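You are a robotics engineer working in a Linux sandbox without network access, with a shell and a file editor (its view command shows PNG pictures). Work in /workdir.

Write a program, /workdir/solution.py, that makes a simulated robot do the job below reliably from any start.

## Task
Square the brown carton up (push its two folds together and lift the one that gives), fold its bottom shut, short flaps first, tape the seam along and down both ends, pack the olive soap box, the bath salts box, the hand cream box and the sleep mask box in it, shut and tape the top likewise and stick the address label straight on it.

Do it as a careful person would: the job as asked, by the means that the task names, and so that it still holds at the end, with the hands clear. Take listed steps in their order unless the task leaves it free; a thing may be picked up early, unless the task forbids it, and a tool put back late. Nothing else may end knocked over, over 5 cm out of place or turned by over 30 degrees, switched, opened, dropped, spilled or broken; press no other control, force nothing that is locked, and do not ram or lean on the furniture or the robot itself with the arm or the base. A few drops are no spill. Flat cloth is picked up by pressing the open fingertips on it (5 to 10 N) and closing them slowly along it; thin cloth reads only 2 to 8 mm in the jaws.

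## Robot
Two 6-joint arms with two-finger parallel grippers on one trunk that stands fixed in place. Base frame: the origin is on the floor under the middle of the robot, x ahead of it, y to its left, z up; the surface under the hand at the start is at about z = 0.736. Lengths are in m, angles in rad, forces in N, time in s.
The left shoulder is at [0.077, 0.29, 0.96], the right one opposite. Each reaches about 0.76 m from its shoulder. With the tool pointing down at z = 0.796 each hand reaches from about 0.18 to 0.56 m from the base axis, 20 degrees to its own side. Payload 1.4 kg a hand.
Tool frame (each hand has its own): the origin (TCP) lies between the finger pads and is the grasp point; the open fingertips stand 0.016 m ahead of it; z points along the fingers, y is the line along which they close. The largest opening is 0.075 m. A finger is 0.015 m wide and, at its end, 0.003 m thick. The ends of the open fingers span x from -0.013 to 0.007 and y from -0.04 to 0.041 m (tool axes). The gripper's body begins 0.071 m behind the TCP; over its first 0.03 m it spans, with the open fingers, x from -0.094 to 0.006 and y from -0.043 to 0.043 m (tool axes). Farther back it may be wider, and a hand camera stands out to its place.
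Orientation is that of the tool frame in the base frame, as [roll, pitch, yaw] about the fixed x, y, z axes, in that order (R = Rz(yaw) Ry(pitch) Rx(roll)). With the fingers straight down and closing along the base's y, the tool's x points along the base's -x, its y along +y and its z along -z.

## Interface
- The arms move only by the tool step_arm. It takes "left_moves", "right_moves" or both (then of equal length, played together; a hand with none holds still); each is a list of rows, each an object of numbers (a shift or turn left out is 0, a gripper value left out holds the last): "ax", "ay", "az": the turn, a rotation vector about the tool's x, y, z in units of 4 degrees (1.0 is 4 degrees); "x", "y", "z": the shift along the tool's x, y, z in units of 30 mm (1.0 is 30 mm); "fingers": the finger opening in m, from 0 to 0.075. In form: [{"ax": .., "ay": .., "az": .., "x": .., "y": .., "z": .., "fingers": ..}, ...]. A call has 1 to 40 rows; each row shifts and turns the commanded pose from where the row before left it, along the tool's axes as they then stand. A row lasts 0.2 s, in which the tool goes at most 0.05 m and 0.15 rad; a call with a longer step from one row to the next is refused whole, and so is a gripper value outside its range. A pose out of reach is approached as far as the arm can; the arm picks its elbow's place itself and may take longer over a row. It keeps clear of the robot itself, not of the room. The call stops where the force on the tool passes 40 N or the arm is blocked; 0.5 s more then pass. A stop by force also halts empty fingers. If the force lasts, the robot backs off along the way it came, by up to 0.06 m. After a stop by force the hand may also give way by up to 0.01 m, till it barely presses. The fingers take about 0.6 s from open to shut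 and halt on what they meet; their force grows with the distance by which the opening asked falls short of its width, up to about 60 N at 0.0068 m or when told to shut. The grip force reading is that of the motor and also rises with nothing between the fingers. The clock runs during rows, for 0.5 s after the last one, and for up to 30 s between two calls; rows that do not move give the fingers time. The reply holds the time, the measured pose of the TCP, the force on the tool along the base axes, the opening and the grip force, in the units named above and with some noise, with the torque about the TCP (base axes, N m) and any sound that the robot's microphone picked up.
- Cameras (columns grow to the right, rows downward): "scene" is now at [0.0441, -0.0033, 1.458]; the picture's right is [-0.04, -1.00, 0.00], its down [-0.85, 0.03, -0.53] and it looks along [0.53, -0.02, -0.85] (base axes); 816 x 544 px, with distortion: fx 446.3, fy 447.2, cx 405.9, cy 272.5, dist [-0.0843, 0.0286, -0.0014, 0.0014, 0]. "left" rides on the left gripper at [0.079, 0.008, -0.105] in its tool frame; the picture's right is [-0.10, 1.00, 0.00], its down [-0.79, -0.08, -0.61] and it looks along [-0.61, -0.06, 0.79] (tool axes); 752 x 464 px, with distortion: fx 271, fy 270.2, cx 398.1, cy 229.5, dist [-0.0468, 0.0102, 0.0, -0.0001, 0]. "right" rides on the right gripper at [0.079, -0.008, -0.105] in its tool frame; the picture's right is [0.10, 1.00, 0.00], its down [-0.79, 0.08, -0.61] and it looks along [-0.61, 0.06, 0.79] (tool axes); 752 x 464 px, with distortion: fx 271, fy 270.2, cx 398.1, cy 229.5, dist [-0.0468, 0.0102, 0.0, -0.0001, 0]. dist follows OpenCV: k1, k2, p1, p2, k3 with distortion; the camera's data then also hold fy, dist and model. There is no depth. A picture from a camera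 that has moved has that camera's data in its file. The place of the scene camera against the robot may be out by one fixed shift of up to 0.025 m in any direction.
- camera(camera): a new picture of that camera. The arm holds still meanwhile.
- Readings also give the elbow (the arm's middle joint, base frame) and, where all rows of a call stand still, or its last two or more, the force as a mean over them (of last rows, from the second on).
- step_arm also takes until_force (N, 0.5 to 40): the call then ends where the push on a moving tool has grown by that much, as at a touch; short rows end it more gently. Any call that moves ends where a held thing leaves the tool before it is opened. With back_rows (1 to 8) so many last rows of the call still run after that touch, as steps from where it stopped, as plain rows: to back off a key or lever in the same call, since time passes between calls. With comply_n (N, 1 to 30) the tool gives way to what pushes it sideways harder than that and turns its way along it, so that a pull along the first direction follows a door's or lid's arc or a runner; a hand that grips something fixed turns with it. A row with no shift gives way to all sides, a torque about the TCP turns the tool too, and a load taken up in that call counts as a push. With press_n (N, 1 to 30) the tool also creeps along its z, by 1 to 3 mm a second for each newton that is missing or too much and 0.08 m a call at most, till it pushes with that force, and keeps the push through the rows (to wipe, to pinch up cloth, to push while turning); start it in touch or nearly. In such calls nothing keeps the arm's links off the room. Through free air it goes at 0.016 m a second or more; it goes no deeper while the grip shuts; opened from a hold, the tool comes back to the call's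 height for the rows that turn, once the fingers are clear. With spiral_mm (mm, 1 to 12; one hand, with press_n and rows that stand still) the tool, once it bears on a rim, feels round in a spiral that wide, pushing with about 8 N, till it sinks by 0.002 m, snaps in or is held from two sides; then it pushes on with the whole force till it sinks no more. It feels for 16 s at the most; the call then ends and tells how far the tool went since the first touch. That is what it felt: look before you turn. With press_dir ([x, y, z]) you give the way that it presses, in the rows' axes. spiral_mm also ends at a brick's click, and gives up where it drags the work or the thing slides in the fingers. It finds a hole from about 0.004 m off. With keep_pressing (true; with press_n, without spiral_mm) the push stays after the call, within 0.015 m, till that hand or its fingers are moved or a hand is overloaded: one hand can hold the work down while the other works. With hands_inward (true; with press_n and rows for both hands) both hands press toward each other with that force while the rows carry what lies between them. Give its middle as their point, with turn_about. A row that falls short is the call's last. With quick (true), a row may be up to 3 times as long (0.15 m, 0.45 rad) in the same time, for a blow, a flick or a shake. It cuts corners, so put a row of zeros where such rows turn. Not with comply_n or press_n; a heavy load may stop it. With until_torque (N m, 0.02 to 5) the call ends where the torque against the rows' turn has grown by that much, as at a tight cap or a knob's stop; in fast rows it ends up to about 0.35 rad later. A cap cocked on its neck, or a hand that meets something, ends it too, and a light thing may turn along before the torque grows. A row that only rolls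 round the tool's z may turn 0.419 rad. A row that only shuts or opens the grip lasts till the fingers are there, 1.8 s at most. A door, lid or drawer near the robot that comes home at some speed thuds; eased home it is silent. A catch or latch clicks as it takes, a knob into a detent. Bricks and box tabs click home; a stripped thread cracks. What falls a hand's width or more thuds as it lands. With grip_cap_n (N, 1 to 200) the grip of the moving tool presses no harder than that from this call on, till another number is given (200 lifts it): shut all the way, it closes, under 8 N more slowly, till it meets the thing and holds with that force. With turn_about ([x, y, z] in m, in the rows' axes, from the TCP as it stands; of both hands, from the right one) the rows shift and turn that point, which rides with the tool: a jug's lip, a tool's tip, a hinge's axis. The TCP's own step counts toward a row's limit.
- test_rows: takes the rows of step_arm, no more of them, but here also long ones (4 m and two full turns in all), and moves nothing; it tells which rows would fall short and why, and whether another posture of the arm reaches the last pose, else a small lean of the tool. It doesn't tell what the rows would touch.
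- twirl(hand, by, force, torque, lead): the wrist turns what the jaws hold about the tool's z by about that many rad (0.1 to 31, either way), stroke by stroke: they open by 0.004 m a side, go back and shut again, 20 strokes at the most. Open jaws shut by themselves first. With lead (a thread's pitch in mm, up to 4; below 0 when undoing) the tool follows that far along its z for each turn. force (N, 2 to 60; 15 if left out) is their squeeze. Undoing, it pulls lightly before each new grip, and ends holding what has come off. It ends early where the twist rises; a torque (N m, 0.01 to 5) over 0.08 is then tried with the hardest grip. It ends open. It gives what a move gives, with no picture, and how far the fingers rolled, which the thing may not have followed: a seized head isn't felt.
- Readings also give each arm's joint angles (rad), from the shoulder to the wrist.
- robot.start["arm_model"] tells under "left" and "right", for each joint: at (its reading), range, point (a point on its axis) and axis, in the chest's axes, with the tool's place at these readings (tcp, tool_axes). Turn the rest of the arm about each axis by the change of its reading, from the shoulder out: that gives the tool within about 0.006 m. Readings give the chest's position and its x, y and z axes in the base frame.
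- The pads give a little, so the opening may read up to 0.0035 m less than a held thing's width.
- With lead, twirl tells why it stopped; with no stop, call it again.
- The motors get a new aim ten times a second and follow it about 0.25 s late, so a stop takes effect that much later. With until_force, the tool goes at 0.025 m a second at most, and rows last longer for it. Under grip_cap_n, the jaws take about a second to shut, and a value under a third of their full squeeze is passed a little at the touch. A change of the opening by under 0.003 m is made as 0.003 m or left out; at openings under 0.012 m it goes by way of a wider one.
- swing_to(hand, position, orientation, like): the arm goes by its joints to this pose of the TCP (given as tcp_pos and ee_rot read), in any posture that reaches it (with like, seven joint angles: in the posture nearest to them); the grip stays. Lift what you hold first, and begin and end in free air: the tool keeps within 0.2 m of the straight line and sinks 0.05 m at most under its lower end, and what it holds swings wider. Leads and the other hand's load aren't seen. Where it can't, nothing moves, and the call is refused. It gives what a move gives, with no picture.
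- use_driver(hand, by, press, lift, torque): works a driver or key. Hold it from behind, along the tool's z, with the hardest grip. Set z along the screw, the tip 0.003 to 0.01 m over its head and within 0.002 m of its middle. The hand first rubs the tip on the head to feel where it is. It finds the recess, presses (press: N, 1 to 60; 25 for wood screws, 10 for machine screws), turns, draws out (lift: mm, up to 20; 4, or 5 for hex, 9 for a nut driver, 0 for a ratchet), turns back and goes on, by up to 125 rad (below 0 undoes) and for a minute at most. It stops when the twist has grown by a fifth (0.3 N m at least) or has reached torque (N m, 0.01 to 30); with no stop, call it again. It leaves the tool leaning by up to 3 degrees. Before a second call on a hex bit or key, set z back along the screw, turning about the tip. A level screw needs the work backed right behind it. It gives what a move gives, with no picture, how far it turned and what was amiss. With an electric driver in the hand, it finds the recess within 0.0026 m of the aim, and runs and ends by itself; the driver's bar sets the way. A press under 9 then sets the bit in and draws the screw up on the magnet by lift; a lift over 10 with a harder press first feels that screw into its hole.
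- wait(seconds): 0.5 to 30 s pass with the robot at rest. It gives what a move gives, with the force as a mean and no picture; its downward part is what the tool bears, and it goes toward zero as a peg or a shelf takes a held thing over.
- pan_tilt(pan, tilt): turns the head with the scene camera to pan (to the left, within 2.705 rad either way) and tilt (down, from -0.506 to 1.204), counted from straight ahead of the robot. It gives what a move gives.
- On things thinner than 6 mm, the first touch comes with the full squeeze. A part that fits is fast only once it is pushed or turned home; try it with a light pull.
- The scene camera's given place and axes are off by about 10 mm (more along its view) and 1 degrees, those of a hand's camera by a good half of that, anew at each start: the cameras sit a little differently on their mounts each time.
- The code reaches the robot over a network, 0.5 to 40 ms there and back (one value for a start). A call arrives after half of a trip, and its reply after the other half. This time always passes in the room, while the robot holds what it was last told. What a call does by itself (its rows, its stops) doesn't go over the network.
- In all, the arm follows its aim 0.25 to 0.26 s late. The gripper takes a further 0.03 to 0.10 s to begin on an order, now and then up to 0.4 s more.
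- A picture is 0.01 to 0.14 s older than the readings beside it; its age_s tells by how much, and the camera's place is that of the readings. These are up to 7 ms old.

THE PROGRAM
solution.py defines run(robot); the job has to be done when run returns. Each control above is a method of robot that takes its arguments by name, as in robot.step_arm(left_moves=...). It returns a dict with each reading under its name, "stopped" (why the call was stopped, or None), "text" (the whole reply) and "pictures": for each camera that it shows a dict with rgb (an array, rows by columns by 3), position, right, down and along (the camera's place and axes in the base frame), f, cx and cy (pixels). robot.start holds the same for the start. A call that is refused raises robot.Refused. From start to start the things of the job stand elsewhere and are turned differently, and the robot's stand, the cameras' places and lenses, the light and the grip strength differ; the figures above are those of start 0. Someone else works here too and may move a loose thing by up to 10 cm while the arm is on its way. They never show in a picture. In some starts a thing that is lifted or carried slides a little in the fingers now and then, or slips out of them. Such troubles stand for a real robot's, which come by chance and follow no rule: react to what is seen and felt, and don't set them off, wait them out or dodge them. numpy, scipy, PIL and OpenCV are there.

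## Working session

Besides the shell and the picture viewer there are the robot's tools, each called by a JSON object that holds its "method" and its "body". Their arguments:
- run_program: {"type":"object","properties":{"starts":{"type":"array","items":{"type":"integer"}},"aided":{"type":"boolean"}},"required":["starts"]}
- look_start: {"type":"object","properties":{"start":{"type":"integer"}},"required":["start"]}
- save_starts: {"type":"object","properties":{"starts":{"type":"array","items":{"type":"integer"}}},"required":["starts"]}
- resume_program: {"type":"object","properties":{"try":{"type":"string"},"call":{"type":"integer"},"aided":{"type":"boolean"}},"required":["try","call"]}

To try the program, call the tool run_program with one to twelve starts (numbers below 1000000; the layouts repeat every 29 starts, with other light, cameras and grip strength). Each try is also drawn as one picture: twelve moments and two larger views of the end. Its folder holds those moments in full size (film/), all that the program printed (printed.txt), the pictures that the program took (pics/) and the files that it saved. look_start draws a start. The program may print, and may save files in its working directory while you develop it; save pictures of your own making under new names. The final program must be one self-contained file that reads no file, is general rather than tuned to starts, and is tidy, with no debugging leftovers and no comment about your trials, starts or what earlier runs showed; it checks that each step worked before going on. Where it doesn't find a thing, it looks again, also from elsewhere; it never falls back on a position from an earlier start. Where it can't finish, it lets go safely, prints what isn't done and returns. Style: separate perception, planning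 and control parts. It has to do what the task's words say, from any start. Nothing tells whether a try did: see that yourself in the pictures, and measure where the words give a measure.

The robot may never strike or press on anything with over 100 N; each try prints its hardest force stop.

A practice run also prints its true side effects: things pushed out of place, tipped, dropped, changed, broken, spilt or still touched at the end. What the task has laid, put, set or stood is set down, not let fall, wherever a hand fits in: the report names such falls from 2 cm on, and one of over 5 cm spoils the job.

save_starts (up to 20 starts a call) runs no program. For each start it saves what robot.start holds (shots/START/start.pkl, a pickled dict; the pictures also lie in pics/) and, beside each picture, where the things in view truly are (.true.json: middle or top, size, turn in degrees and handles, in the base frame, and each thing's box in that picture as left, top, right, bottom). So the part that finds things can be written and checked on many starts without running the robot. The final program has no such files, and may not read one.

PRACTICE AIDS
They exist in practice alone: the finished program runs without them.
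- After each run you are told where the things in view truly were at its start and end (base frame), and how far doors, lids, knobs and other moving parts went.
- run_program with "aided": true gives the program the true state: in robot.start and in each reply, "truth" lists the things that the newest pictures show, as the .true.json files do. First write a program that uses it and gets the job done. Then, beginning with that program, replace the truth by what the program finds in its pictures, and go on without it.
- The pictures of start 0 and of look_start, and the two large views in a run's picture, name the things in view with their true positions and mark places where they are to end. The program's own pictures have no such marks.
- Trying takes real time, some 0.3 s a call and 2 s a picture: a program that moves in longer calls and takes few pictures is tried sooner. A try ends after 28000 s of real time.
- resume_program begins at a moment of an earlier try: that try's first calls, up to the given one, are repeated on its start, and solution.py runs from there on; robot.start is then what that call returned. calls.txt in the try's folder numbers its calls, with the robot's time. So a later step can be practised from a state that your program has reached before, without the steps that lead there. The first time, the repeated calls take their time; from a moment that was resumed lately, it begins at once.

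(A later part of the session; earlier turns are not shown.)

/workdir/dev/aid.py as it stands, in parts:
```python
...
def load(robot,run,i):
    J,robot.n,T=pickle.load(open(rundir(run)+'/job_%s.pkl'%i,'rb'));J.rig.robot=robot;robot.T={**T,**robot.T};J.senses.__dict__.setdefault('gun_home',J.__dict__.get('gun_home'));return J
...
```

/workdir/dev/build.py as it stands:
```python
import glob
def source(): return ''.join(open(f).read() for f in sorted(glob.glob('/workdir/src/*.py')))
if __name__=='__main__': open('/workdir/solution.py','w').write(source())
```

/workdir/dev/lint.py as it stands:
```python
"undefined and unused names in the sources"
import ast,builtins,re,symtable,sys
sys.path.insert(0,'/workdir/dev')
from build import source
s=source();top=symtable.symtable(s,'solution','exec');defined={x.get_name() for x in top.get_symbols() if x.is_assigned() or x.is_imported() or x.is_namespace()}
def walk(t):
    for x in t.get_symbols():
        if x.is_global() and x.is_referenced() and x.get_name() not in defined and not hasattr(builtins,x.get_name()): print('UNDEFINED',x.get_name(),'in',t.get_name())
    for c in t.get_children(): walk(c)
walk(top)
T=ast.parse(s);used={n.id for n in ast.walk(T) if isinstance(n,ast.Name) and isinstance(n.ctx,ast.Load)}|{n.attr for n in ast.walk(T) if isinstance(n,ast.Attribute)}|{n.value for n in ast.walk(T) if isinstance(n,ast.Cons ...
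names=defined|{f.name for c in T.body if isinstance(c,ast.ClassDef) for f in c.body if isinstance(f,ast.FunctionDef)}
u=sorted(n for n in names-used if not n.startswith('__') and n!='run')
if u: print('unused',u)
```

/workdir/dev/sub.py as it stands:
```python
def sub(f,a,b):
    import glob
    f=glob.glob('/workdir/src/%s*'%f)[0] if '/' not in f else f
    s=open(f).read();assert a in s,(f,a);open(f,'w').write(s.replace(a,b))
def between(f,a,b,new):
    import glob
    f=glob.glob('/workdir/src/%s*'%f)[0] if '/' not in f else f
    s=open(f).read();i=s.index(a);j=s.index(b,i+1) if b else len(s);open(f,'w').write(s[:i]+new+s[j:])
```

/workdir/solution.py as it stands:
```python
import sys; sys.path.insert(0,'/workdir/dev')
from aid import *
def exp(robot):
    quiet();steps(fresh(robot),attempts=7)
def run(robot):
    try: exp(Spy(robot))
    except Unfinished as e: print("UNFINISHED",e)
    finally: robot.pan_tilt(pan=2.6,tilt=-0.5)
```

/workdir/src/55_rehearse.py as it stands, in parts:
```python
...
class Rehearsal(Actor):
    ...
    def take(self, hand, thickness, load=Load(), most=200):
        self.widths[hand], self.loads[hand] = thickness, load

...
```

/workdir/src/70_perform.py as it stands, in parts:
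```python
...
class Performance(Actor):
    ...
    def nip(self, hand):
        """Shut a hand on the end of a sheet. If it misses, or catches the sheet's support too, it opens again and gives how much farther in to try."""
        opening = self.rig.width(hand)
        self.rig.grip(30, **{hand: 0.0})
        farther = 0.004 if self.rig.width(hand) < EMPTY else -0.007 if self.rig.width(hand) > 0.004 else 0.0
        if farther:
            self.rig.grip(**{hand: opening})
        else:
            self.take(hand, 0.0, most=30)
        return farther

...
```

```bash
cd /workdir && cat > tmp/e.py <<'E'
import sys;sys.path.insert(0,'/workdir/dev')
from sub import *
sub('70','''            self.take(hand, 0.0, most=30)
''','''            self.rig.load[hand] = Load(source=self.rig.aim[hand][:2], least=EMPTY)
''')
E
python3 tmp/e.py && python3 dev/build.py && python3 dev/lint.py; grep -n -i -E "\b(runs?|starts?|trial|debug|todo|truth|aided|pickle|imwrite|open\(|seed|tuned|earlier|practice)\b" solution.py | cut -c1-170 | grep -v "start,\|start)\|start =\|(start\|start\[" | head -30; grep -n "print(" solution.py | cut -c1-160; awk '{ if (length($0)>150) n++ } END {print n, "lines over 150"}' solution.py; sed -n '/^class Job/,$p' src/80_job.py | sed -n 1,135p
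```

```text
134:    """Numbers near `start` for which ease(numbers) is as large as can be, up to `enough`; and that ease.
157:    return start + best[2] * spread, best[1]
302:        The limits hold for the commands, and also for the links themselves, which start at the nominal shoulder."""
526:        self.robot, self.reading = robot, robot.start
1072:def fit_outline(shape, sights, starts, spread, prior=0.01):
1081:        return starts[0], -1.0
1140:        sights, starts = goods_sights(name, pictures, middle), [(*middle[:2], yaw, 0, face) for face in faces for yaw in rad([0, 60, 120])]
1141:        numbers, quality = fit_outline(lambda numbers: [corners(box(numbers))], sights, starts, (0.012, 0.012, 0.5, 0.0 if known else 0.06, 0))
1162:    x, quality = fit_outline(lambda x: {name: place(pose(x), part) for name, part in GUN_PARTS.items()}, sights, [start], spread, prior)
1582:        """Joint angles to pass on the way from start to goal: over the things, else along two random trees; or None."""
1600:        rng, trees = np.random.default_rng(0), [[[start]], [[goal]]]
1796:    def varied(self, seed):
1798:        rng, keys = np.random.default_rng(seed), self.rehearse().free
1845:    """The plan for one of some manoeuvres that has room enough, else for that with the most. Hints are earlier choices."""
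3168:            trial = self.plan(["carton"], *(partial(one, carton=self.carton) for one in trials))
3169:            taker, enough, self.hints = trial.manoeuvre.keywords["hand"], min(trial.ease(), TIGHT) - 0.002, trial.chosen
3175:            if trial.ease() > 0 or moves_left == 1:
3178:                             and Plan(space, packing(taker, box), trial.chosen).ease() > enough)
3221:def run(robot):
3194:            print("The label is not straight.")
3217:                print("Trouble with %s: %s." % (name, trouble))
3227:    print("Not done: %s." % ", ".join(name for name, _ in undone) if undone else "All done.")
7 lines over 150
class Job(Bench):
    """The steps of the job. Each goes on from how the things are, and raises Unfinished unless it sees that it is done."""

    attempt, hints = 0, ()

    # ---- Planning and making room

    def wanted_room(self):
        return TIGHT * (0.6 + self.attempt % 2)

    def plan(self, handled, *manoeuvres, attempts=2):
        return best_plan(self.space(*handled), manoeuvres, attempts, self.wanted_room(), self.hints)

    def perform(self, plan):
        if plan.ease(with_following=False) < -TIGHT * (1 + self.attempt / 2):
            raise Unfinished("the arms have no room for it")
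        plan = plan.varied(self.attempt) if self.attempt in (3, 5, 6) else plan
        do, self.hints = Performance(self.rig, self.senses, plan), plan.hints()
        try:
            return plan.manoeuvre(do)
        except Unfinished:
            do.let_go()
            raise

    def arrange(self, handled, *groups):
        """A plan from the first of some groups of manoeuvres that has room enough, for which the goods and the gun are moved if need be."""
        loose, options = tuple(name for name in ("gun", *self.goods) if name not in handled), []
        for manoeuvres, ignored in itertools.product(filter(None, groups), dict.fromkeys([(), tuple(self.goods), loose])):
            plan = self.plan([*handled, *ignored], *manoeuvres, attempts=3 + self.attempt)
            options.append((merit(plan, self.wanted_room()) - TIGHT / 3 * len(options), plan, ignored))
            if max(option[0] for option in options) >= -TIGHT / 3 * len(options):
                break
        _, plan, ignored = max(options, key=lambda option: option[0])

        def ease_with(boxes):
            return plan.within(Space(self.rig, self.table, plan.space.things + boxes)).ease() - min(plan.ease(), TIGHT)

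        for name in ignored:
            if ease_with(within_frame(self.gun, GUN_BOXES) if name == "gun" else [self.goods[name]]) < -0.001:
                (self.lay_gun_ready if name == "gun" else partial(self.lay_box_aside, name))(
                    lambda boxes: ease_with([(pose, half + 0.01) for pose, half in boxes]) > -0.001)
        return plan.within(self.space(*handled))

    def work_on_carton(self, manoeuvre, *handled, most_shifts=1):
        """Perform a manoeuvre on the carton, after shifting that to a better place if need be."""
        for shifts_left in range(most_shifts, -1, -1):
            direct = partial(manoeuvre, carton=self.carton)
            plan = self.arrange(["carton", *handled], [direct], shifts_left and shifts(self.carton, manoeuvre))
            if plan.manoeuvre is direct:
                return self.perform(plan)
            self.find_carton(self.perform(plan))

    def work_on_gun(self, *manoeuvres):
        """Perform one of some manoeuvres on the gun, after bringing that to a better place if need be."""
        manoeuvres = [partial(manoeuvre, yaw=yaw) for yaw in (0, 180) for manoeuvre in manoeuvres]

        def plan(*ways):
            return self.plan(["gun"], *(partial(way, gun=self.gun) for way in ways), attempts=2 + self.attempt)

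        for shifts_left in (2, 1, 0):
            best = direct = plan(*manoeuvres)
            for shifting in ([partial(shift_gun, yaw=yaw, following=one) for yaw in (0, 180) for one in (manoeuvres[0], manoeuvres[-1])],
                             [partial(draw_gun, yaw=yaw) for yaw in (0, 180)]):
                if shifts_left and best.ease() < -TIGHT / 2:
                    best = max(best, plan(*shifting), key=Plan.ease)
            self.find_gun(self.perform(best))
            if best is direct:
                return

    def right_gun(self):
        """Lay the gun on its plate again, if it has fallen otherwise."""
        if on_edge(self.gun):
            self.find_gun(self.perform(self.plan(["gun"], *(partial(tip_gun, gun=self.gun, side=side) for side in (-1, 1)))))
        if on_edge(self.gun):
            raise Unfinished("the tape gun stands on its edge")
        if self.gun[1][2, 2] < 0:
            self.work_on_gun(right_gun)

    def move_gun(self, *goals):
        self.work_on_gun(*(partial(move_gun, goal=goal) for goal in goals))

    def ease_of_taking(self, gun):
        return Plan(self.space("gun", "carton"), partial(lift_gun, gun=gun)).ease()

    def lay_gun_ready(self, harmless=lambda boxes: True):
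        """Lay the gun out of the way and, if it can be, so that it can be taken for taping."""
        def places(wish):
            return self.space("gun").free_places(wish, (0.06, 0.06, 0.3), GUN_BALLS, GUN_FEET, 0.012)

        ready = (gun for gun in places((vec(0.46, -0.58, self.gun[0][2]), rot_z(rad(40))))
                 if all(self.ease_of_taking(swung(gun, gun[0], yaw * UP)) > TIGHT for yaw in (-0.08, 0.08)))
        goals = (gun for gun in itertools.chain(ready, places(self.gun)) if harmless(within_frame(gun, GUN_BOXES)))
        self.move_gun(*itertools.islice(goals, 5))

    def neighbours(self, name):
        return [box for other, box in self.goods.items() if other != name]

    def lay_box(self, name, wish, suits):
        """Lay one of the goods near a point, in a place for which suits(box) holds."""
        def takings():
            return [dict(hand=hand, name=name, box=box) for box in both_ways(self.goods[name]) for hand in self.hands_for(box[0][0])]

        def moving():
            return self.plan(["carton", *self.goods], *(partial(move_box, **taking, goal=goal, around=self.carton.panels() + self.neighbours(name))
                                                        for pair in goals for taking in takings() for goal, _ in pair), attempts=1)

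        (middle, _), half = self.goods[name]
        places = (pose for spread, margin in (((0.08, 0.08, 2.0), 0.02), ((0.08, 0.2, 2.0), 0.012), ((0.1, 0.5, 2.0), 0.01)) for pose in
                  self.space(name).free_places((vec(*wish, middle[2]), np.eye(3)), spread, filling(half, 0.012), CORNERS[::2] * half, margin))
        goals = list(itertools.islice((both_ways((pose, half)) for pose in places if any(map(suits, both_ways((pose, half))))), 4))
        plan = moving()
        if plan.ease() < 0:
            drawing = self.plan([name], *(partial(draw_box, **taking) for taking in takings()), attempts=3)
            if drawing.ease() > plan.ease():
                self.find_box(name, self.perform(drawing))
                plan = moving()
        self.find_box(name, self.perform(plan))

    def lay_box_aside(self, name, harmless):
        """Lay one of the goods out of the way, where it can easily be taken."""
        space, around = self.space("carton", *self.goods), self.carton.panels() + self.neighbours(name)
        self.lay_box(name, (0.36, 0.25), lambda box: any(
            Plan(space, lambda do: pick_box(do, hand, name, box, box_grip(do, box[1], -30, -10, 20), around)).ease() > 0
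            for hand in self.hands_for(box[0][0])) and harmless([box]))

    def hands_for(self, point):
        """The hands that reach a point on the table with ease, or else the nearer one."""
        distances = {hand: norm((point - self.rig.arm[hand].shoulder)[:2]) for hand in HANDS}
        return [hand for hand in HANDS if distances[hand] < max(0.52, min(distances.values()) + 0.03)]

    # ---- The steps

    def square_up(self):
        if not self.carton.stands() and self.carton.angle < rad(17):
            *depths, forces = SQUEEZES[self.attempt % len(SQUEEZES)]
```

```bash
cd /workdir && sed -n '/def square_up/,$p' src/80_job.py; sed -n 1,135p src/80_job.py | sed -n '/def recover\|def take_stock\|def find(/,$p' | head -60
```

```text
    def square_up(self):
        if not self.carton.stands() and self.carton.angle < rad(17):
            *depths, forces = SQUEEZES[self.attempt % len(SQUEEZES)]
            self.find_carton(self.work_on_carton(partial(open_up, depths=dict(zip(HANDS, depths)), forces=forces)))
            if self.carton.angle < rad(17):
                raise Unfinished("it has stayed flat")
        if not self.carton.stands():
            self.find_carton(self.work_on_carton(stand_up))
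        if not self.carton.stands():
            raise Unfinished("it does not stand")

    def fold(self):
        """Fold the upper flaps so far that they can be pressed shut."""
        def folded(walls, degrees):
            return self.carton.flaps[UPPER, list(walls)].min() > rad(degrees) and abs(self.carton.angle - SQUARE) < rad(8)

        tallest = max((2 * half[2] for _, half in self.packed.values()), default=0.0)
        deepest = min(90 + deg(np.arcsin(min((2 * SHORT_HINGE - BOARD - tallest) / FLAP, 1.0))), DEEPEST)
        for manoeuvre, walls, degrees in ((partial(tuck, deepest=deepest), [LEFT], 50), (partial(fold, deepest=deepest), range(4), 26), (crease, SIDES, 38)):
            if not folded(walls, degrees + 5 * (manoeuvre is crease and self.attempt > 0)):
                self.find_carton(self.work_on_carton(manoeuvre))
            if not folded(walls, degrees):
                raise Unfinished("the flaps have sprung back")

    def taped(self):
        shares = tape_shares(self.senses.pictures(), self.carton) if self.carton.shut(UPPER) else []
        return min((share - least for share, least in zip(shares, (0.45, 0.7, 0.7)) if share is not None), default=-1.0) >= 0

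    def seal(self):
        if self.taped():
            return
        if self.ease_of_taking(self.gun) < TIGHT / 2:
            self.lay_gun_ready()
        self.fold()
        self.find_carton(self.work_on_carton(partial(tape, gun=self.gun), "gun"))
        if not self.taped():
            raise Unfinished("the tape does not hold all the way")

    def turn_over(self):
        height, halves = self.table.height, [self.goods[name][1] for name in GOODS]
        if self.carton.stands() and self.carton.shut(UPPER):
            self.find_carton(self.work_on_carton(partial(lay_down, height=height)))
        if not self.carton.stands():
            self.righted = True
            self.find_carton(self.perform(self.plan(["carton"], *(
                partial(set_upright, carton=self.carton, height=height, following=partial(try_packing, halves=halves, hand=hand))
                for hand in HANDS), attempts=1)))
        if not (self.carton.stands() and self.carton.shut(LOWER)):
            raise Unfinished("it does not stand on its bottom")

    def pack(self, name):
        """Pack one of the goods; first the carton or the box is moved, if no hand can both take it and put it in."""
        def packing(hand, box):
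            return partial(pack, carton=self.carton, hand=hand, name=name, box=box, packed=packed, loose=self.neighbours(name))

        packed, handled = list(self.packed.values()), ["carton", *self.goods]
        for moves_left in (2, 1, 0) * (name in self.goods):
            box = self.goods[name]
            trials = [partial(try_packing, halves=[box[1]], hand=hand, packed=packed) for hand in HANDS]
            trial = self.plan(["carton"], *(partial(one, carton=self.carton) for one in trials))
            taker, enough, self.hints = trial.manoeuvre.keywords["hand"], min(trial.ease(), TIGHT) - 0.002, trial.chosen
            plan = self.plan(handled, *(packing(hand, one) for hand in self.hands_for(box[0][0]) for one in both_ways(box)), attempts=1)
            if plan.ease() > max(enough, 0) or not moves_left:
                self.packed[name] = self.perform(plan)
                del self.goods[name]
                return self.find_carton(self.carton)
            if trial.ease() > 0 or moves_left == 1:
                space = self.space(*handled)
                self.lay_box(name, (0.38, 0.2 if taker == "left" else -0.02), lambda box: taker in self.hands_for(box[0][0])
                             and Plan(space, packing(taker, box), trial.chosen).ease() > enough)
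            else:
                self.find_carton(self.perform(self.plan(["carton"], *(shift for one in trials for shift in shifts(self.carton, one)))))

    def stick_label(self):
        if not self.label_hold:
            self.label_hold = self.work_on_carton(partial(take_label, label=self.label), "label")
        if self.rig.load["left"].source:
            hold = self.work_on_carton(partial(show_label, hold=self.label_hold), most_shifts=0)
            self.work_on_carton(partial(lay_label, hold=hold), most_shifts=0)
        self.find_carton(self.carton)
        goal = compose(self.carton.pose, LABEL_SPOT)
        label = self.find("label on the carton", partial(fit_label, guess=goal, spread=(0.015, 0.015, 0.0005, 0.1)), [goal[0]])
        self.work_on_carton(partial(smooth_label, label=label), most_shifts=0)
        self.rest()
        if apart(label, goal)[1] > rad(8):
            print("The label is not straight.")

    def return_gun(self):
        self.move_gun(self.senses.gun_home)
        near(self.gun, self.senses.gun_home, "tape gun")

    def steps(self):
        return [("finding the things", self.survey), ("squaring the carton up", self.square_up),
                ("shutting and taping the bottom", self.seal), ("turning the carton over", self.turn_over),
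                *(("packing the " + name, partial(self.pack, name)) for name in GOODS),
                ("shutting and taping the top", self.seal), ("sticking the label on", self.stick_label),
                ("putting the tape gun back", self.return_gun)]

    def carry_out(self, name, step):
        """Try a step until it is done; gives whether it is."""
        for self.attempt in range(ATTEMPTS):
            try:
                if self.attempt and self.carton:
                    self.find_all()
                    self.right_gun()
                step()
                return True
            except Unfinished as trouble:
                print("Trouble with %s: %s." % (name, trouble))
        return False


def run(robot):
    rig = Rig(robot)
    job = Job(rig, Senses(rig))
    undone = list(itertools.dropwhile(lambda step: job.carry_out(*step), job.steps()))
    if len(undone) > 1 and job.senses.gun_home and job.carry_out(*undone[-1]):
        undone.pop()
    print("Not done: %s." % ", ".join(name for name, _ in undone) if undone else "All done.")
    def find(self, name, finder, places):
        """What finder(pictures) gives; if that is nothing, the hands' cameras look at some places from elsewhere."""
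        self.rest()
        pictures = self.senses.pictures()
        thing = finder(pictures)
        for hand in HANDS:
            if thing is None:
                views = self.tour(hand, *(self.space().viewpoints(hand, point, 2, (0.28, 0.42), 0.05) for point in places))
                pictures += map(self.senses.picture, views + [self.rig.look()])
                thing = finder(pictures)
                self.rest()
        return found(thing, name)

    def find_carton(self, expected):
        self.carton, guesses = expected, [expected] + ways_to_rest(expected, self.table.height, self.righted)
        self.carton = self.find("carton", lambda pictures: find_carton(self.senses.sights(pictures), guesses, doubts_at_rest), [expected.pose[0]])

    def find_gun(self, expected):
        self.gun = expected
        self.gun = self.find("tape gun", partial(find_gun, table=self.table), [expected[0]])

    def find_box(self, name, expected):
        """Find one of the goods that is not yet packed, on the table or in the carton; if it has moved, from close by."""
        self.goods[name] = known = expected, self.goods[name][1]
        places = [expected[0], self.carton.pose[0]]

        def finder(pictures):
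            close = len(pictures) > len(CAMERAS)
            box = find_goods(name, pictures, self.table, known, tumbled=close)
            self.goods[name] = box or known
            places[0] = self.goods[name][0][0]
            return box if close or box and apart(box[0], expected)[0] < 0.012 else None

        self.goods[name] = box = self.find(name, finder, places)
        if self.carton.shut(LOWER) and (np.abs(local(self.carton.pose, box[0][0])) < (LONG / 2, SHORT / 2, 1.0)).all():
            self.packed[name] = within_frame(invert(self.carton.pose), [self.goods.pop(name)])[0]

    def find_all(self):
        """Find the things anew: any of them may have been moved."""
        self.find_carton(self.carton)
        self.find_gun(self.gun)
        for name, (pose, _) in list(self.goods.items()):
            self.find_box(name, pose)
        if not self.label_hold or fit_label(self.senses.pictures(), self.label):
            self.label, self.label_hold = self.find("label", partial(find_label, table=self.table), [self.label[0]]), None


def merit(plan, wanted):
    """0 for a plan with the room wanted, and less by what it lacks; what is to follow may have a little less."""
    return min(plan.ease(with_following=False) - wanted, 0) + min(plan.ease() - wanted + TIGHT, 0)


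def both_ways(box):
    return [((box[0][0], box[0][1] @ rot_z(half)), box[1]) for half in (0, np.pi)]
```

```bash
cd /workdir && cp -r src keep/src_129; cp solution.py keep/solution_129.py; python3 -c "import solution"
```

```text
(no output)
```

{"method": "run_program", "body": {"starts": [312,313,314,315,316,317,318,319,320,321,322,323]}}

```text
start 312: the program ran to its end; ended at 1426 s after 764 calls; force stops 0; side effects: none; picture: runs/129_start312/film.png
truly, at the start (base frame, m): brown carton middle [0.45, -0.094, 0.739], turned -75.0 degrees; olive soap box middle [0.315, 0.116, 0.753], turned 32.0 degrees; brown carton inside top [0.407, -0.105, 0.821], turned -75.0 degrees; bath salts box middle [0.292, 0.351, 0.759], turned -117.0 degrees; hand cream box middle [0.513, 0.104, 0.753], turned -115.0 degrees; sleep mask box middle [0.419, 0.294, 0.751], turned -97.0 degrees; address label middle [0.609, 0.174, 0.812], turned -98.0 degrees; brown carton left bottom flap middle [0.358, -0.087, 0.746], turned to 0.0 degrees (shut 90.0, open 0.0); brown carton front bottom flap middle [0.361, -0.117, 0.739], turned to 0.0 degrees (shut 90.0, open 0.0); brown carton left wall middle [0.442, -0.065, 0.746], turned to 2.0 degrees (shut 90.0, open 0.0); brown carton back bottom flap middle [0.402, -0.272, 0.749], turned to 0.0 degrees (shut 90.0, open 0.0); brown carton left top flap middle [0.527, -0.042, 0.746], turned to 0.0 degrees (shut 90.0, open 0.0); brown carton front top flap middle [0.538, -0.07, 0.739], turned to 0.0 degrees (shut 90.0, open 0.0); brown carton back wall middle [0.491, -0.248, 0.749], turned to 178.0 degrees (shut 90.0, open 0.0); brown carton back top flap middle [0.579, -0.225, 0.749], turned to 0.0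 degrees (shut 90.0, open 0.0); twine spool middle [0.409, 0.414, 0.779], turned -87.0 degrees
truly, at the end (base frame, m): brown carton middle [0.491, -0.117, 0.79], turned -59.0 degrees; address label middle [0.394, -0.176, 0.842], turned -148.0 degrees; note pad middle [0.449, -0.655, 0.743], turned -95.0 degrees; brown carton right top flap middle [0.457, -0.221, 0.836], turned to 90.0 degrees (shut 90.0, open 0.0); red tape gun middle [0.552, -0.401, 0.766], turned 2.0 degrees; brown carton right wall middle [0.478, -0.256, 0.79], turned to 89.4 degrees (shut 90.0, open 0.0); brown carton back top flap middle [0.386, -0.181, 0.84], turned to 90.2 degrees (shut 90.0, open 0.0); brown carton back wall middle [0.351, -0.202, 0.79], turned to 90.6 degrees (shut 90.0, open 0.0); brown carton front top flap middle [0.456, -0.138, 0.84], turned to 90.2 degrees (shut 90.0, open 0.0); toilet roll middle [0.679, -0.654, 0.787], turned -57.0 degrees
truly, parts that move: brown carton left bottom flap turns from 90 (shut) to 0 (open) degrees: 0 at the start, -41.1 to 132.5 on the way, 89.7 at the end; brown carton front bottom flap turns from 90 (shut) to 0 (open) degrees: 0 at the start, -3.2 to 90.3 on the way, 90 at the end; brown carton left wall turns from 90 (shut) to 0 (open) degrees: 2 at the start, 2 to 135 on the way, 89.4 at the end; brown carton back bottom flap turns from 90 (shut) to 0 (open) degrees: 0 at the start, -1.6 to 90.3 on the way, 90 at the end; brown carton left top flap turns from 90 (shut) to 0 (open) degrees: 0 at the start, -2.6 to 123.8 on the way, 89.9 at the end; brown carton front top flap turns from 90 (shut) to 0 (open) degrees: 0 at the start, -1.5 to 90.3 on the way, 90.2 at the end; brown carton back wall turns from 90 (shut) to 0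 (open) degrees: 178 at the start, 45 to 178 on the way, 90.6 at the end; brown carton back top flap turns from 90 (shut) to 0 (open) degrees: 0 at the start, -2.8 to 90.3 on the way, 90.2 at the end
Trouble with packing the olive soap box: the olive soap box is not where it was.
All done.

start 313: the program ran to its end; ended at 1352 s after 722 calls; force stops 0; side effects: none; picture: runs/129_start313/film.png
truly, at the start (base frame, m): brown carton middle [0.419, -0.157, 0.746], turned -96.0 degrees; olive soap box middle [0.578, 0.234, 0.76], turned -174.0 degrees; brown carton inside top [0.374, -0.152, 0.828], turned -96.0 degrees; bath salts box middle [0.369, 0.178, 0.765], turned -139.0 degrees; hand cream box middle [0.48, 0.078, 0.76], turned -77.0 degrees; sleep mask box middle [0.472, 0.208, 0.758], turned -81.0 degrees; address label middle [0.614, 0.079, 0.819], turned -89.0 degrees; brown carton left bottom flap middle [0.335, -0.117, 0.753], turned to 0.0 degrees (shut 90.0, open 0.0); brown carton front bottom flap middle [0.328, -0.147, 0.746], turned to 0.0 degrees (shut 90.0, open 0.0); brown carton left wall middle [0.422, -0.127, 0.753], turned to 2.0 degrees (shut 90.0, open 0.0); brown carton back bottom flap middle [0.31, -0.306, 0.756], turned to 0.0 degrees (shut 90.0, open 0.0); brown carton left top flap middle [0.509, -0.137, 0.753], turned to 0.0 degrees (shut 90.0, open 0.0); brown carton back wall middle [0.401, -0.316, 0.756], turned to 178.0 degrees (shut 90.0, open 0.0); brown carton front top flap middle [0.509, -0.167, 0.746], turned to 0.0 degrees (shut 90.0, open 0.0); twine spool middle [0.484, 0.337, 0.788], turned -92.0 degrees; brown carton back top flap middle [0.492, -0.326, 0.756], turned to 0.0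 degrees (shut 90.0, open 0.0)
truly, at the end (base frame, m): brown carton middle [0.488, -0.12, 0.797], turned -59.0 degrees; address label middle [0.395, -0.181, 0.849], turned -147.0 degrees; red tape gun middle [0.55, -0.466, 0.773], turned -1.0 degrees; brown carton right top flap middle [0.456, -0.224, 0.843], turned to 90.0 degrees (shut 90.0, open 0.0); brown carton right wall middle [0.477, -0.259, 0.797], turned to 89.2 degrees (shut 90.0, open 0.0); brown carton back top flap middle [0.384, -0.185, 0.847], turned to 90.2 degrees (shut 90.0, open 0.0); note pad middle [0.431, -0.731, 0.75], turned -100.0 degrees; brown carton back wall middle [0.35, -0.206, 0.797], turned to 90.8 degrees (shut 90.0, open 0.0); brown carton front top flap middle [0.454, -0.141, 0.847], turned to 90.2 degrees (shut 90.0, open 0.0)
truly, parts that move: brown carton left bottom flap turns from 90 (shut) to 0 (open) degrees: 0 at the start, -43.5 to 132.2 on the way, 89.7 at the end; brown carton front bottom flap turns from 90 (shut) to 0 (open) degrees: 0 at the start, -3.8 to 90.3 on the way, 90 at the end; brown carton left wall turns from 90 (shut) to 0 (open) degrees: 2 at the start, 2 to 130.8 on the way, 89.2 at the end; brown carton back bottom flap turns from 90 (shut) to 0 (open) degrees: 0 at the start, -6.3 to 90.3 on the way, 90 at the end; brown carton left top flap turns from 90 (shut) to 0 (open) degrees: 0 at the start, -2.3 to 124.6 on the way, 90 at the end; brown carton back wall turns from 90 (shut) to 0 (open) degrees: 178 at the start, 49.2 to 178 on the way, 90.8 at the end; brown carton front top flap turns from 90 (shut) to 0 (open) degrees: 0 at the start, -1.6 to 90.3 on the way, 90.2 at the end; brown carton back top flap turns from 90 (shut) to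 0 (open) degrees: 0 at the start, -3 to 90.3 on the way, 90.2 at the end
All done.

start 314: the program ran to its end; ended at 1369 s after 700 calls; force stops 0; side effects: none; picture: runs/129_start314/film.png
truly, at the start (base frame, m): brown carton middle [0.478, -0.053, 0.74], turned -90.0 degrees; olive soap box middle [0.36, 0.19, 0.752], turned -108.0 degrees; brown carton inside top [0.433, -0.053, 0.821], turned -90.0 degrees; bath salts box middle [0.41, 0.337, 0.757], turned -178.0 degrees; hand cream box middle [0.483, 0.135, 0.752], turned -180.0 degrees; sleep mask box middle [0.51, 0.29, 0.75], turned -109.0 degrees; address label middle [0.593, 0.157, 0.813], turned -90.0 degrees; brown carton left bottom flap middle [0.39, -0.023, 0.746], turned to 0.0 degrees (shut 90.0, open 0.0); brown carton front bottom flap middle [0.386, -0.053, 0.74], turned to 0.0 degrees (shut 90.0, open 0.0); brown carton back bottom flap middle [0.386, -0.213, 0.749], turned to 0.0 degrees (shut 90.0, open 0.0); brown carton left wall middle [0.478, -0.023, 0.746], turned to 2.0 degrees (shut 90.0, open 0.0); twine spool middle [0.459, 0.407, 0.784], turned -90.0 degrees; brown carton back wall middle [0.477, -0.213, 0.749], turned to 178.0 degrees (shut 90.0, open 0.0); brown carton left top flap middle [0.565, -0.023, 0.746], turned to 0.0 degrees (shut 90.0, open 0.0); brown carton front top flap middle [0.569, -0.053, 0.74], turned to 0.0 degrees (shut 90.0, open 0.0); brown carton back top flap middle [0.569, -0.213, 0.749], turned to 0.0 degrees (shut 90.0, open 0.0)
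truly, at the end (base frame, m): brown carton middle [0.487, -0.122, 0.79], turned -59.0 degrees; address label middle [0.381, -0.183, 0.843], turned -149.0 degrees; red tape gun middle [0.504, -0.434, 0.767], turned 5.0 degrees; note pad middle [0.447, -0.663, 0.744], turned -98.0 degrees; brown carton right top flap middle [0.453, -0.226, 0.837], turned to 89.9 degrees (shut 90.0, open 0.0); brown carton right wall middle [0.474, -0.261, 0.79], turned to 89.2 degrees (shut 90.0, open 0.0); brown carton back top flap middle [0.382, -0.186, 0.841], turned to 90.2 degrees (shut 90.0, open 0.0); brown carton back wall middle [0.347, -0.207, 0.79], turned to 90.8 degrees (shut 90.0, open 0.0); brown carton front top flap middle [0.452, -0.143, 0.841], turned to 90.2 degrees (shut 90.0, open 0.0); toilet roll middle [0.676, -0.674, 0.786], turned -60.0 degrees; brown carton left top flap middle [0.382, -0.103, 0.837], turned to 89.9 degrees (shut 90.0, open 0.0)
truly, parts that move: brown carton left bottom flap turns from 90 (shut) to 0 (open) degrees: 0 at the start, -38 to 131.1 on the way, 89.7 at the end; brown carton front bottom flap turns from 90 (shut) to 0 (open) degrees: 0 at the start, -3.2 to 90.3 on the way, 90 at the end; brown carton back bottom flap turns from 90 (shut) to 0 (open) degrees: 0 at the start, -1.4 to 90.3 on the way, 90 at the end; brown carton left wall turns from 90 (shut) to 0 (open) degrees: 2 at the start, 2 to 132.6 on the way, 89.2 at the end; brown carton back wall turns from 90 (shut) to 0 (open) degrees: 178 at the start, 47.4 to 178 on the way, 90.8 at the end; brown carton left top flap turns from 90 (shut) to 0 (open) degrees: 0 at the start, -4.6 to 128 on the way, 89.9 at the end; brown carton front top flap turns from 90 (shut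) to 0 (open) degrees: 0 at the start, -1.5 to 90.3 on the way, 90.2 at the end; brown carton back top flap turns from 90 (shut) to 0 (open) degrees: 0 at the start, -3.7 to 90.3 on the way, 90.2 at the end
All done.

start 315: the program ran to its end; ended at 1431 s after 776 calls; force stops 0; side effects: none; picture: runs/129_start315/film.png
truly, at the start (base frame, m): brown carton middle [0.487, -0.22, 0.74], turned -94.0 degrees; olive soap box middle [0.563, 0.197, 0.753], turned 105.0 degrees; brown carton inside top [0.443, -0.217, 0.822], turned -94.0 degrees; bath salts box middle [0.373, 0.178, 0.757], turned 139.0 degrees; hand cream box middle [0.371, -0.016, 0.753], turned 111.0 degrees; sleep mask box middle [0.491, 0.033, 0.751], turned -90.0 degrees; address label middle [0.591, 0.002, 0.814], turned -100.0 degrees; brown carton left bottom flap middle [0.402, -0.184, 0.747], turned to 0.0 degrees (shut 90.0, open 0.0); brown carton front bottom flap middle [0.396, -0.214, 0.74], turned to 0.0 degrees (shut 90.0, open 0.0); brown carton back bottom flap middle [0.386, -0.374, 0.75], turned to 0.0 degrees (shut 90.0, open 0.0); brown carton left wall middle [0.489, -0.19, 0.747], turned to 2.0 degrees (shut 90.0, open 0.0); brown carton back wall middle [0.477, -0.379, 0.75], turned to 178.0 degrees (shut 90.0, open 0.0); brown carton left top flap middle [0.576, -0.195, 0.747], turned to 0.0 degrees (shut 90.0, open 0.0); twine spool middle [0.478, 0.276, 0.783], turned -93.0 degrees; brown carton front top flap middle [0.578, -0.226, 0.74], turned to 0.0 degrees (shut 90.0, open 0.0); brown carton back top flap middle [0.568, -0.385, 0.75], turned to 0.0 degrees (shut 90.0, open 0.0)
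truly, at the end (base frame, m): brown carton middle [0.474, -0.199, 0.791], turned -79.0 degrees; address label middle [0.361, -0.222, 0.843], turned -170.0 degrees; brown carton right top flap middle [0.407, -0.286, 0.838], turned to 90.0 degrees (shut 90.0, open 0.0); brown carton right wall middle [0.416, -0.326, 0.791], turned to 89.2 degrees (shut 90.0, open 0.0); red tape gun middle [0.488, -0.583, 0.768], turned -9.0 degrees; brown carton back top flap middle [0.354, -0.225, 0.841], turned to 90.2 degrees (shut 90.0, open 0.0); brown carton back wall middle [0.314, -0.233, 0.791], turned to 90.8 degrees (shut 90.0, open 0.0); brown carton front top flap middle [0.434, -0.207, 0.841], turned to 90.2 degrees (shut 90.0, open 0.0); note pad middle [0.405, -0.791, 0.745], turned -101.0 degrees; brown carton left top flap middle [0.38, -0.147, 0.838], turned to 90.0 degrees (shut 90.0, open 0.0); twine spool middle [0.478, 0.276, 0.783], turned -93.0 degrees
truly, parts that move: brown carton left bottom flap turns from 90 (shut) to 0 (open) degrees: 0 at the start, -39.8 to 130.7 on the way, 89.7 at the end; brown carton front bottom flap turns from 90 (shut) to 0 (open) degrees: 0 at the start, -3.4 to 90.3 on the way, 90 at the end; brown carton back bottom flap turns from 90 (shut) to 0 (open) degrees: 0 at the start, -1.5 to 90.3 on the way, 90 at the end; brown carton left wall turns from 90 (shut) to 0 (open) degrees: 2 at the start, 2 to 130.5 on the way, 89.2 at the end; brown carton back wall turns from 90 (shut) to 0 (open) degrees: 178 at the start, 49.5 to 178 on the way, 90.8 at the end; brown carton left top flap turns from 90 (shut) to 0 (open) degrees: 0 at the start, -4.3 to 125.3 on the way, 90 at the end; brown carton front top flap turns from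 90 (shut) to 0 (open) degrees: 0 at the start, -1.5 to 90.3 on the way, 90.2 at the end; brown carton back top flap turns from 90 (shut) to 0 (open) degrees: 0 at the start, -2.1 to 90.3 on the way, 90.2 at the end
Trouble with packing the sleep mask box: the sleep mask box is not where it was.
All done.

start 316: the program ran to its end; ended at 1099 s after 618 calls; force stops 0; side effects: none; picture: runs/129_start316/film.png
truly, at the start (base frame, m): brown carton middle [0.463, -0.106, 0.735], turned -90.0 degrees; olive soap box middle [0.316, 0.056, 0.748], turned -87.0 degrees; brown carton inside top [0.419, -0.106, 0.817], turned -90.0 degrees; bath salts box middle [0.342, 0.287, 0.753], turned 131.0 degrees; hand cream box middle [0.391, 0.167, 0.748], turned -179.0 degrees; sleep mask box middle [0.483, 0.236, 0.746], turned 81.0 degrees; address label middle [0.589, 0.086, 0.808], turned -99.0 degrees; brown carton left bottom flap middle [0.376, -0.076, 0.742], turned to 0.0 degrees (shut 90.0, open 0.0); brown carton front bottom flap middle [0.372, -0.106, 0.735], turned to 0.0 degrees (shut 90.0, open 0.0); twine spool middle [0.429, 0.353, 0.777], turned -88.0 degrees; brown carton left wall middle [0.463, -0.076, 0.742], turned to 2.0 degrees (shut 90.0, open 0.0); brown carton back bottom flap middle [0.372, -0.266, 0.745], turned to 0.0 degrees (shut 90.0, open 0.0); label feeder middle [0.614, 0.082, 0.771], turned -99.0 degrees; brown carton back wall middle [0.464, -0.266, 0.745], turned to 178.0 degrees (shut 90.0, open 0.0); brown carton left top flap middle [0.551, -0.076, 0.742], turned to 0.0 degrees (shut 90.0, open 0.0); brown carton front top flap middle [0.555, -0.106, 0.735], turned to 0.0 degrees (shut 90.0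, open 0.0)
truly, at the end (base frame, m): brown carton middle [0.484, -0.185, 0.786], turned -93.0 degrees; olive soap box middle [0.453, -0.137, 0.755], turned 80.0 degrees; bath salts box middle [0.455, -0.229, 0.76], turned -91.0 degrees; hand cream box middle [0.373, 0.007, 0.748], turned 157.0 degrees; sleep mask box middle [0.483, 0.236, 0.746], turned 81.0 degrees; address label middle [0.589, 0.086, 0.808], turned -99.0 degrees; brown carton right top flap middle [0.396, -0.294, 0.873], turned to 0.4 degrees (shut 90.0, open 0.0); brown carton right wall middle [0.396, -0.294, 0.786], turned to 88.3 degrees (shut 90.0, open 0.0); brown carton back top flap middle [0.321, -0.18, 0.877], turned to 0.7 degrees (shut 90.0, open 0.0); red tape gun middle [0.575, -0.515, 0.762], turned -11.0 degrees; note pad middle [0.456, -0.717, 0.739], turned -96.0 degrees; brown carton front top flap middle [0.484, -0.185, 0.877], turned to -0.2 degrees (shut 90.0, open 0.0); brown carton right bottom flap middle [0.397, -0.254, 0.739], turned to 89.9 degrees (shut 90.0, open 0.0); brown carton back wall middle [0.321, -0.18, 0.786], turned to 91.7 degrees (shut 90.0, open 0.0)
truly, parts that move: brown carton left bottom flap turns from 90 (shut) to 0 (open) degrees: 0 at the start, -39.5 to 130 on the way, 89.9 at the end; brown carton front bottom flap turns from 90 (shut) to 0 (open) degrees: 0 at the start, -3.5 to 90.3 on the way, 90.2 at the end; brown carton left wall turns from 90 (shut) to 0 (open) degrees: 2 at the start, 2 to 131.2 on the way, 88.3 at the end; brown carton back bottom flap turns from 90 (shut) to 0 (open) degrees: 0 at the start, -1.4 to 90.3 on the way, 90.2 at the end; brown carton back wall turns from 90 (shut) to 0 (open) degrees: 178 at the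 start, 48.8 to 178 on the way, 91.7 at the end; brown carton left top flap turns from 90 (shut) to 0 (open) degrees: 0 at the start, -0.4 to 1.2 on the way, -0.4 at the end; brown carton front top flap turns from 90 (shut) to 0 (open) degrees: 0 at the start, -0.2 to 1.5 on the way, -0.2 at the end; brown carton back top flap turns from 90 (shut) to 0 (open) degrees: 0 at the start, 0 to 1.2 on the way, 0.7 at the end
Trouble with packing the hand cream box: the hand cream box is not where it was.
Trouble with packing the hand cream box: the hand cream box is not where it was.
Trouble with packing the hand cream box: the hand cream box is not where it was.
Trouble with packing the hand cream box: the hand cream box is not where it was.
Trouble with packing the hand cream box: the hand cream box is not where it was.
Trouble with packing the hand cream box: the hand cream box is not where it was.
Trouble with packing the hand cream box: the hand cream box is not where it was.
Trouble with packing the hand cream box: the hand cream box is not where it was.
Not done: packing the hand cream box, packing the sleep mask box, shutting and taping the top, sticking the label on.

start 317: the program ran to its end; ended at 1788 s after 941 calls; force stops 0; side effects: none; picture: runs/129_start317/film.png
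truly, at the start (base frame, m): brown carton middle [0.491, -0.218, 0.735], turned -114.0 degrees; olive soap box middle [0.293, 0.009, 0.75], turned -36.0 degrees; brown carton inside top [0.45, -0.2, 0.817], turned -114.0 degrees; bath salts box middle [0.297, 0.198, 0.755], turned 178.0 degrees; hand cream box middle [0.438, 0.024, 0.75], turned -84.0 degrees; sleep mask box middle [0.428, 0.132, 0.747], turned 9.0 degrees; address label middle [0.547, 0.047, 0.809], turned -119.0 degrees; brown carton left bottom flap middle [0.422, -0.155, 0.742], turned to 0.0 degrees (shut 90.0, open 0.0); brown carton front bottom flap middle [0.407, -0.181, 0.735], turned to 0.0 degrees (shut 90.0, open 0.0); brown carton back bottom flap middle [0.343, -0.328, 0.745], turned to 0.0 degrees (shut 90.0, open 0.0); brown carton left wall middle [0.503, -0.19, 0.742], turned to 2.0 degrees (shut 90.0, open 0.0); twine spool middle [0.396, 0.257, 0.779], turned -91.0 degrees; brown carton right bottom flap middle [0.335, -0.357, 0.738], turned to -0.0 degrees (shut 90.0, open 0.0); brown carton back wall middle [0.427, -0.364, 0.745], turned to 178.0 degrees (shut 90.0, open 0.0); brown carton left top flap middle [0.583, -0.225, 0.742], turned to 0.0 degrees (shut 90.0, open 0.0); brown carton front top flap middle [0.574, -0.254, 0.735], turned to 0.0 degrees (shut 90.0, open 0.0)
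truly, at the end (base frame, m): brown carton middle [0.483, -0.114, 0.786], turned -58.0 degrees; address label middle [0.387, -0.176, 0.838], turned -147.0 degrees; red tape gun middle [0.516, -0.602, 0.762], turned 1.0 degrees; brown carton right top flap middle [0.451, -0.219, 0.833], turned to 90.0 degrees (shut 90.0, open 0.0); brown carton right wall middle [0.473, -0.253, 0.786], turned to 89.1 degrees (shut 90.0, open 0.0); brown carton back top flap middle [0.38, -0.181, 0.836], turned to 90.2 degrees (shut 90.0, open 0.0); brown carton back wall middle [0.345, -0.203, 0.786], turned to 90.9 degrees (shut 90.0, open 0.0); note pad middle [0.361, -0.812, 0.739], turned -99.0 degrees; brown carton front top flap middle [0.448, -0.136, 0.836], turned to 90.2 degrees (shut 90.0, open 0.0); twine spool middle [0.396, 0.257, 0.779], turned -91.0 degrees
truly, parts that move: brown carton left bottom flap turns from 90 (shut) to 0 (open) degrees: 0 at the start, -42 to 130.1 on the way, 89.7 at the end; brown carton front bottom flap turns from 90 (shut) to 0 (open) degrees: 0 at the start, -3.1 to 90.3 on the way, 90 at the end; brown carton back bottom flap turns from 90 (shut) to 0 (open) degrees: 0 at the start, -2.2 to 90.3 on the way, 90 at the end; brown carton left wall turns from 90 (shut) to 0 (open) degrees: 2 at the start, 2 to 132.2 on the way, 89.1 at the end; brown carton right bottom flap turns from 90 (shut) to 0 (open) degrees: -0 at the start, -5.7 to 133.7 on the way, 89.7 at the end; brown carton back wall turns from 90 (shut) to 0 (open) degrees: 178 at the start, 47.8 to 178 on the way, 90.9 at the end; brown carton left top flap turns from 90 (shut) to 0 (open) degrees: 0 at the start, -2.5 to 125.3 on the way, 90 at the end; brown carton front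 top flap turns from 90 (shut) to 0 (open) degrees: 0 at the start, -2.2 to 90.3 on the way, 90.2 at the end
Trouble with squaring the carton up: the hand cream box is not where it was.
Trouble with squaring the carton up: an arm was stopped: stopped in row 15 (right hand): the held thing left the tool; the commanded pose is now the measured one.
Trouble with packing the hand cream box: an arm was stopped: stopped in row 5 (left hand): the held thing left the tool; the commanded pose is now the measured one.
All done.

start 318: the program ran to its end; ended at 1698 s after 893 calls; force stops 0; side effects: none; picture: runs/129_start318/film.png
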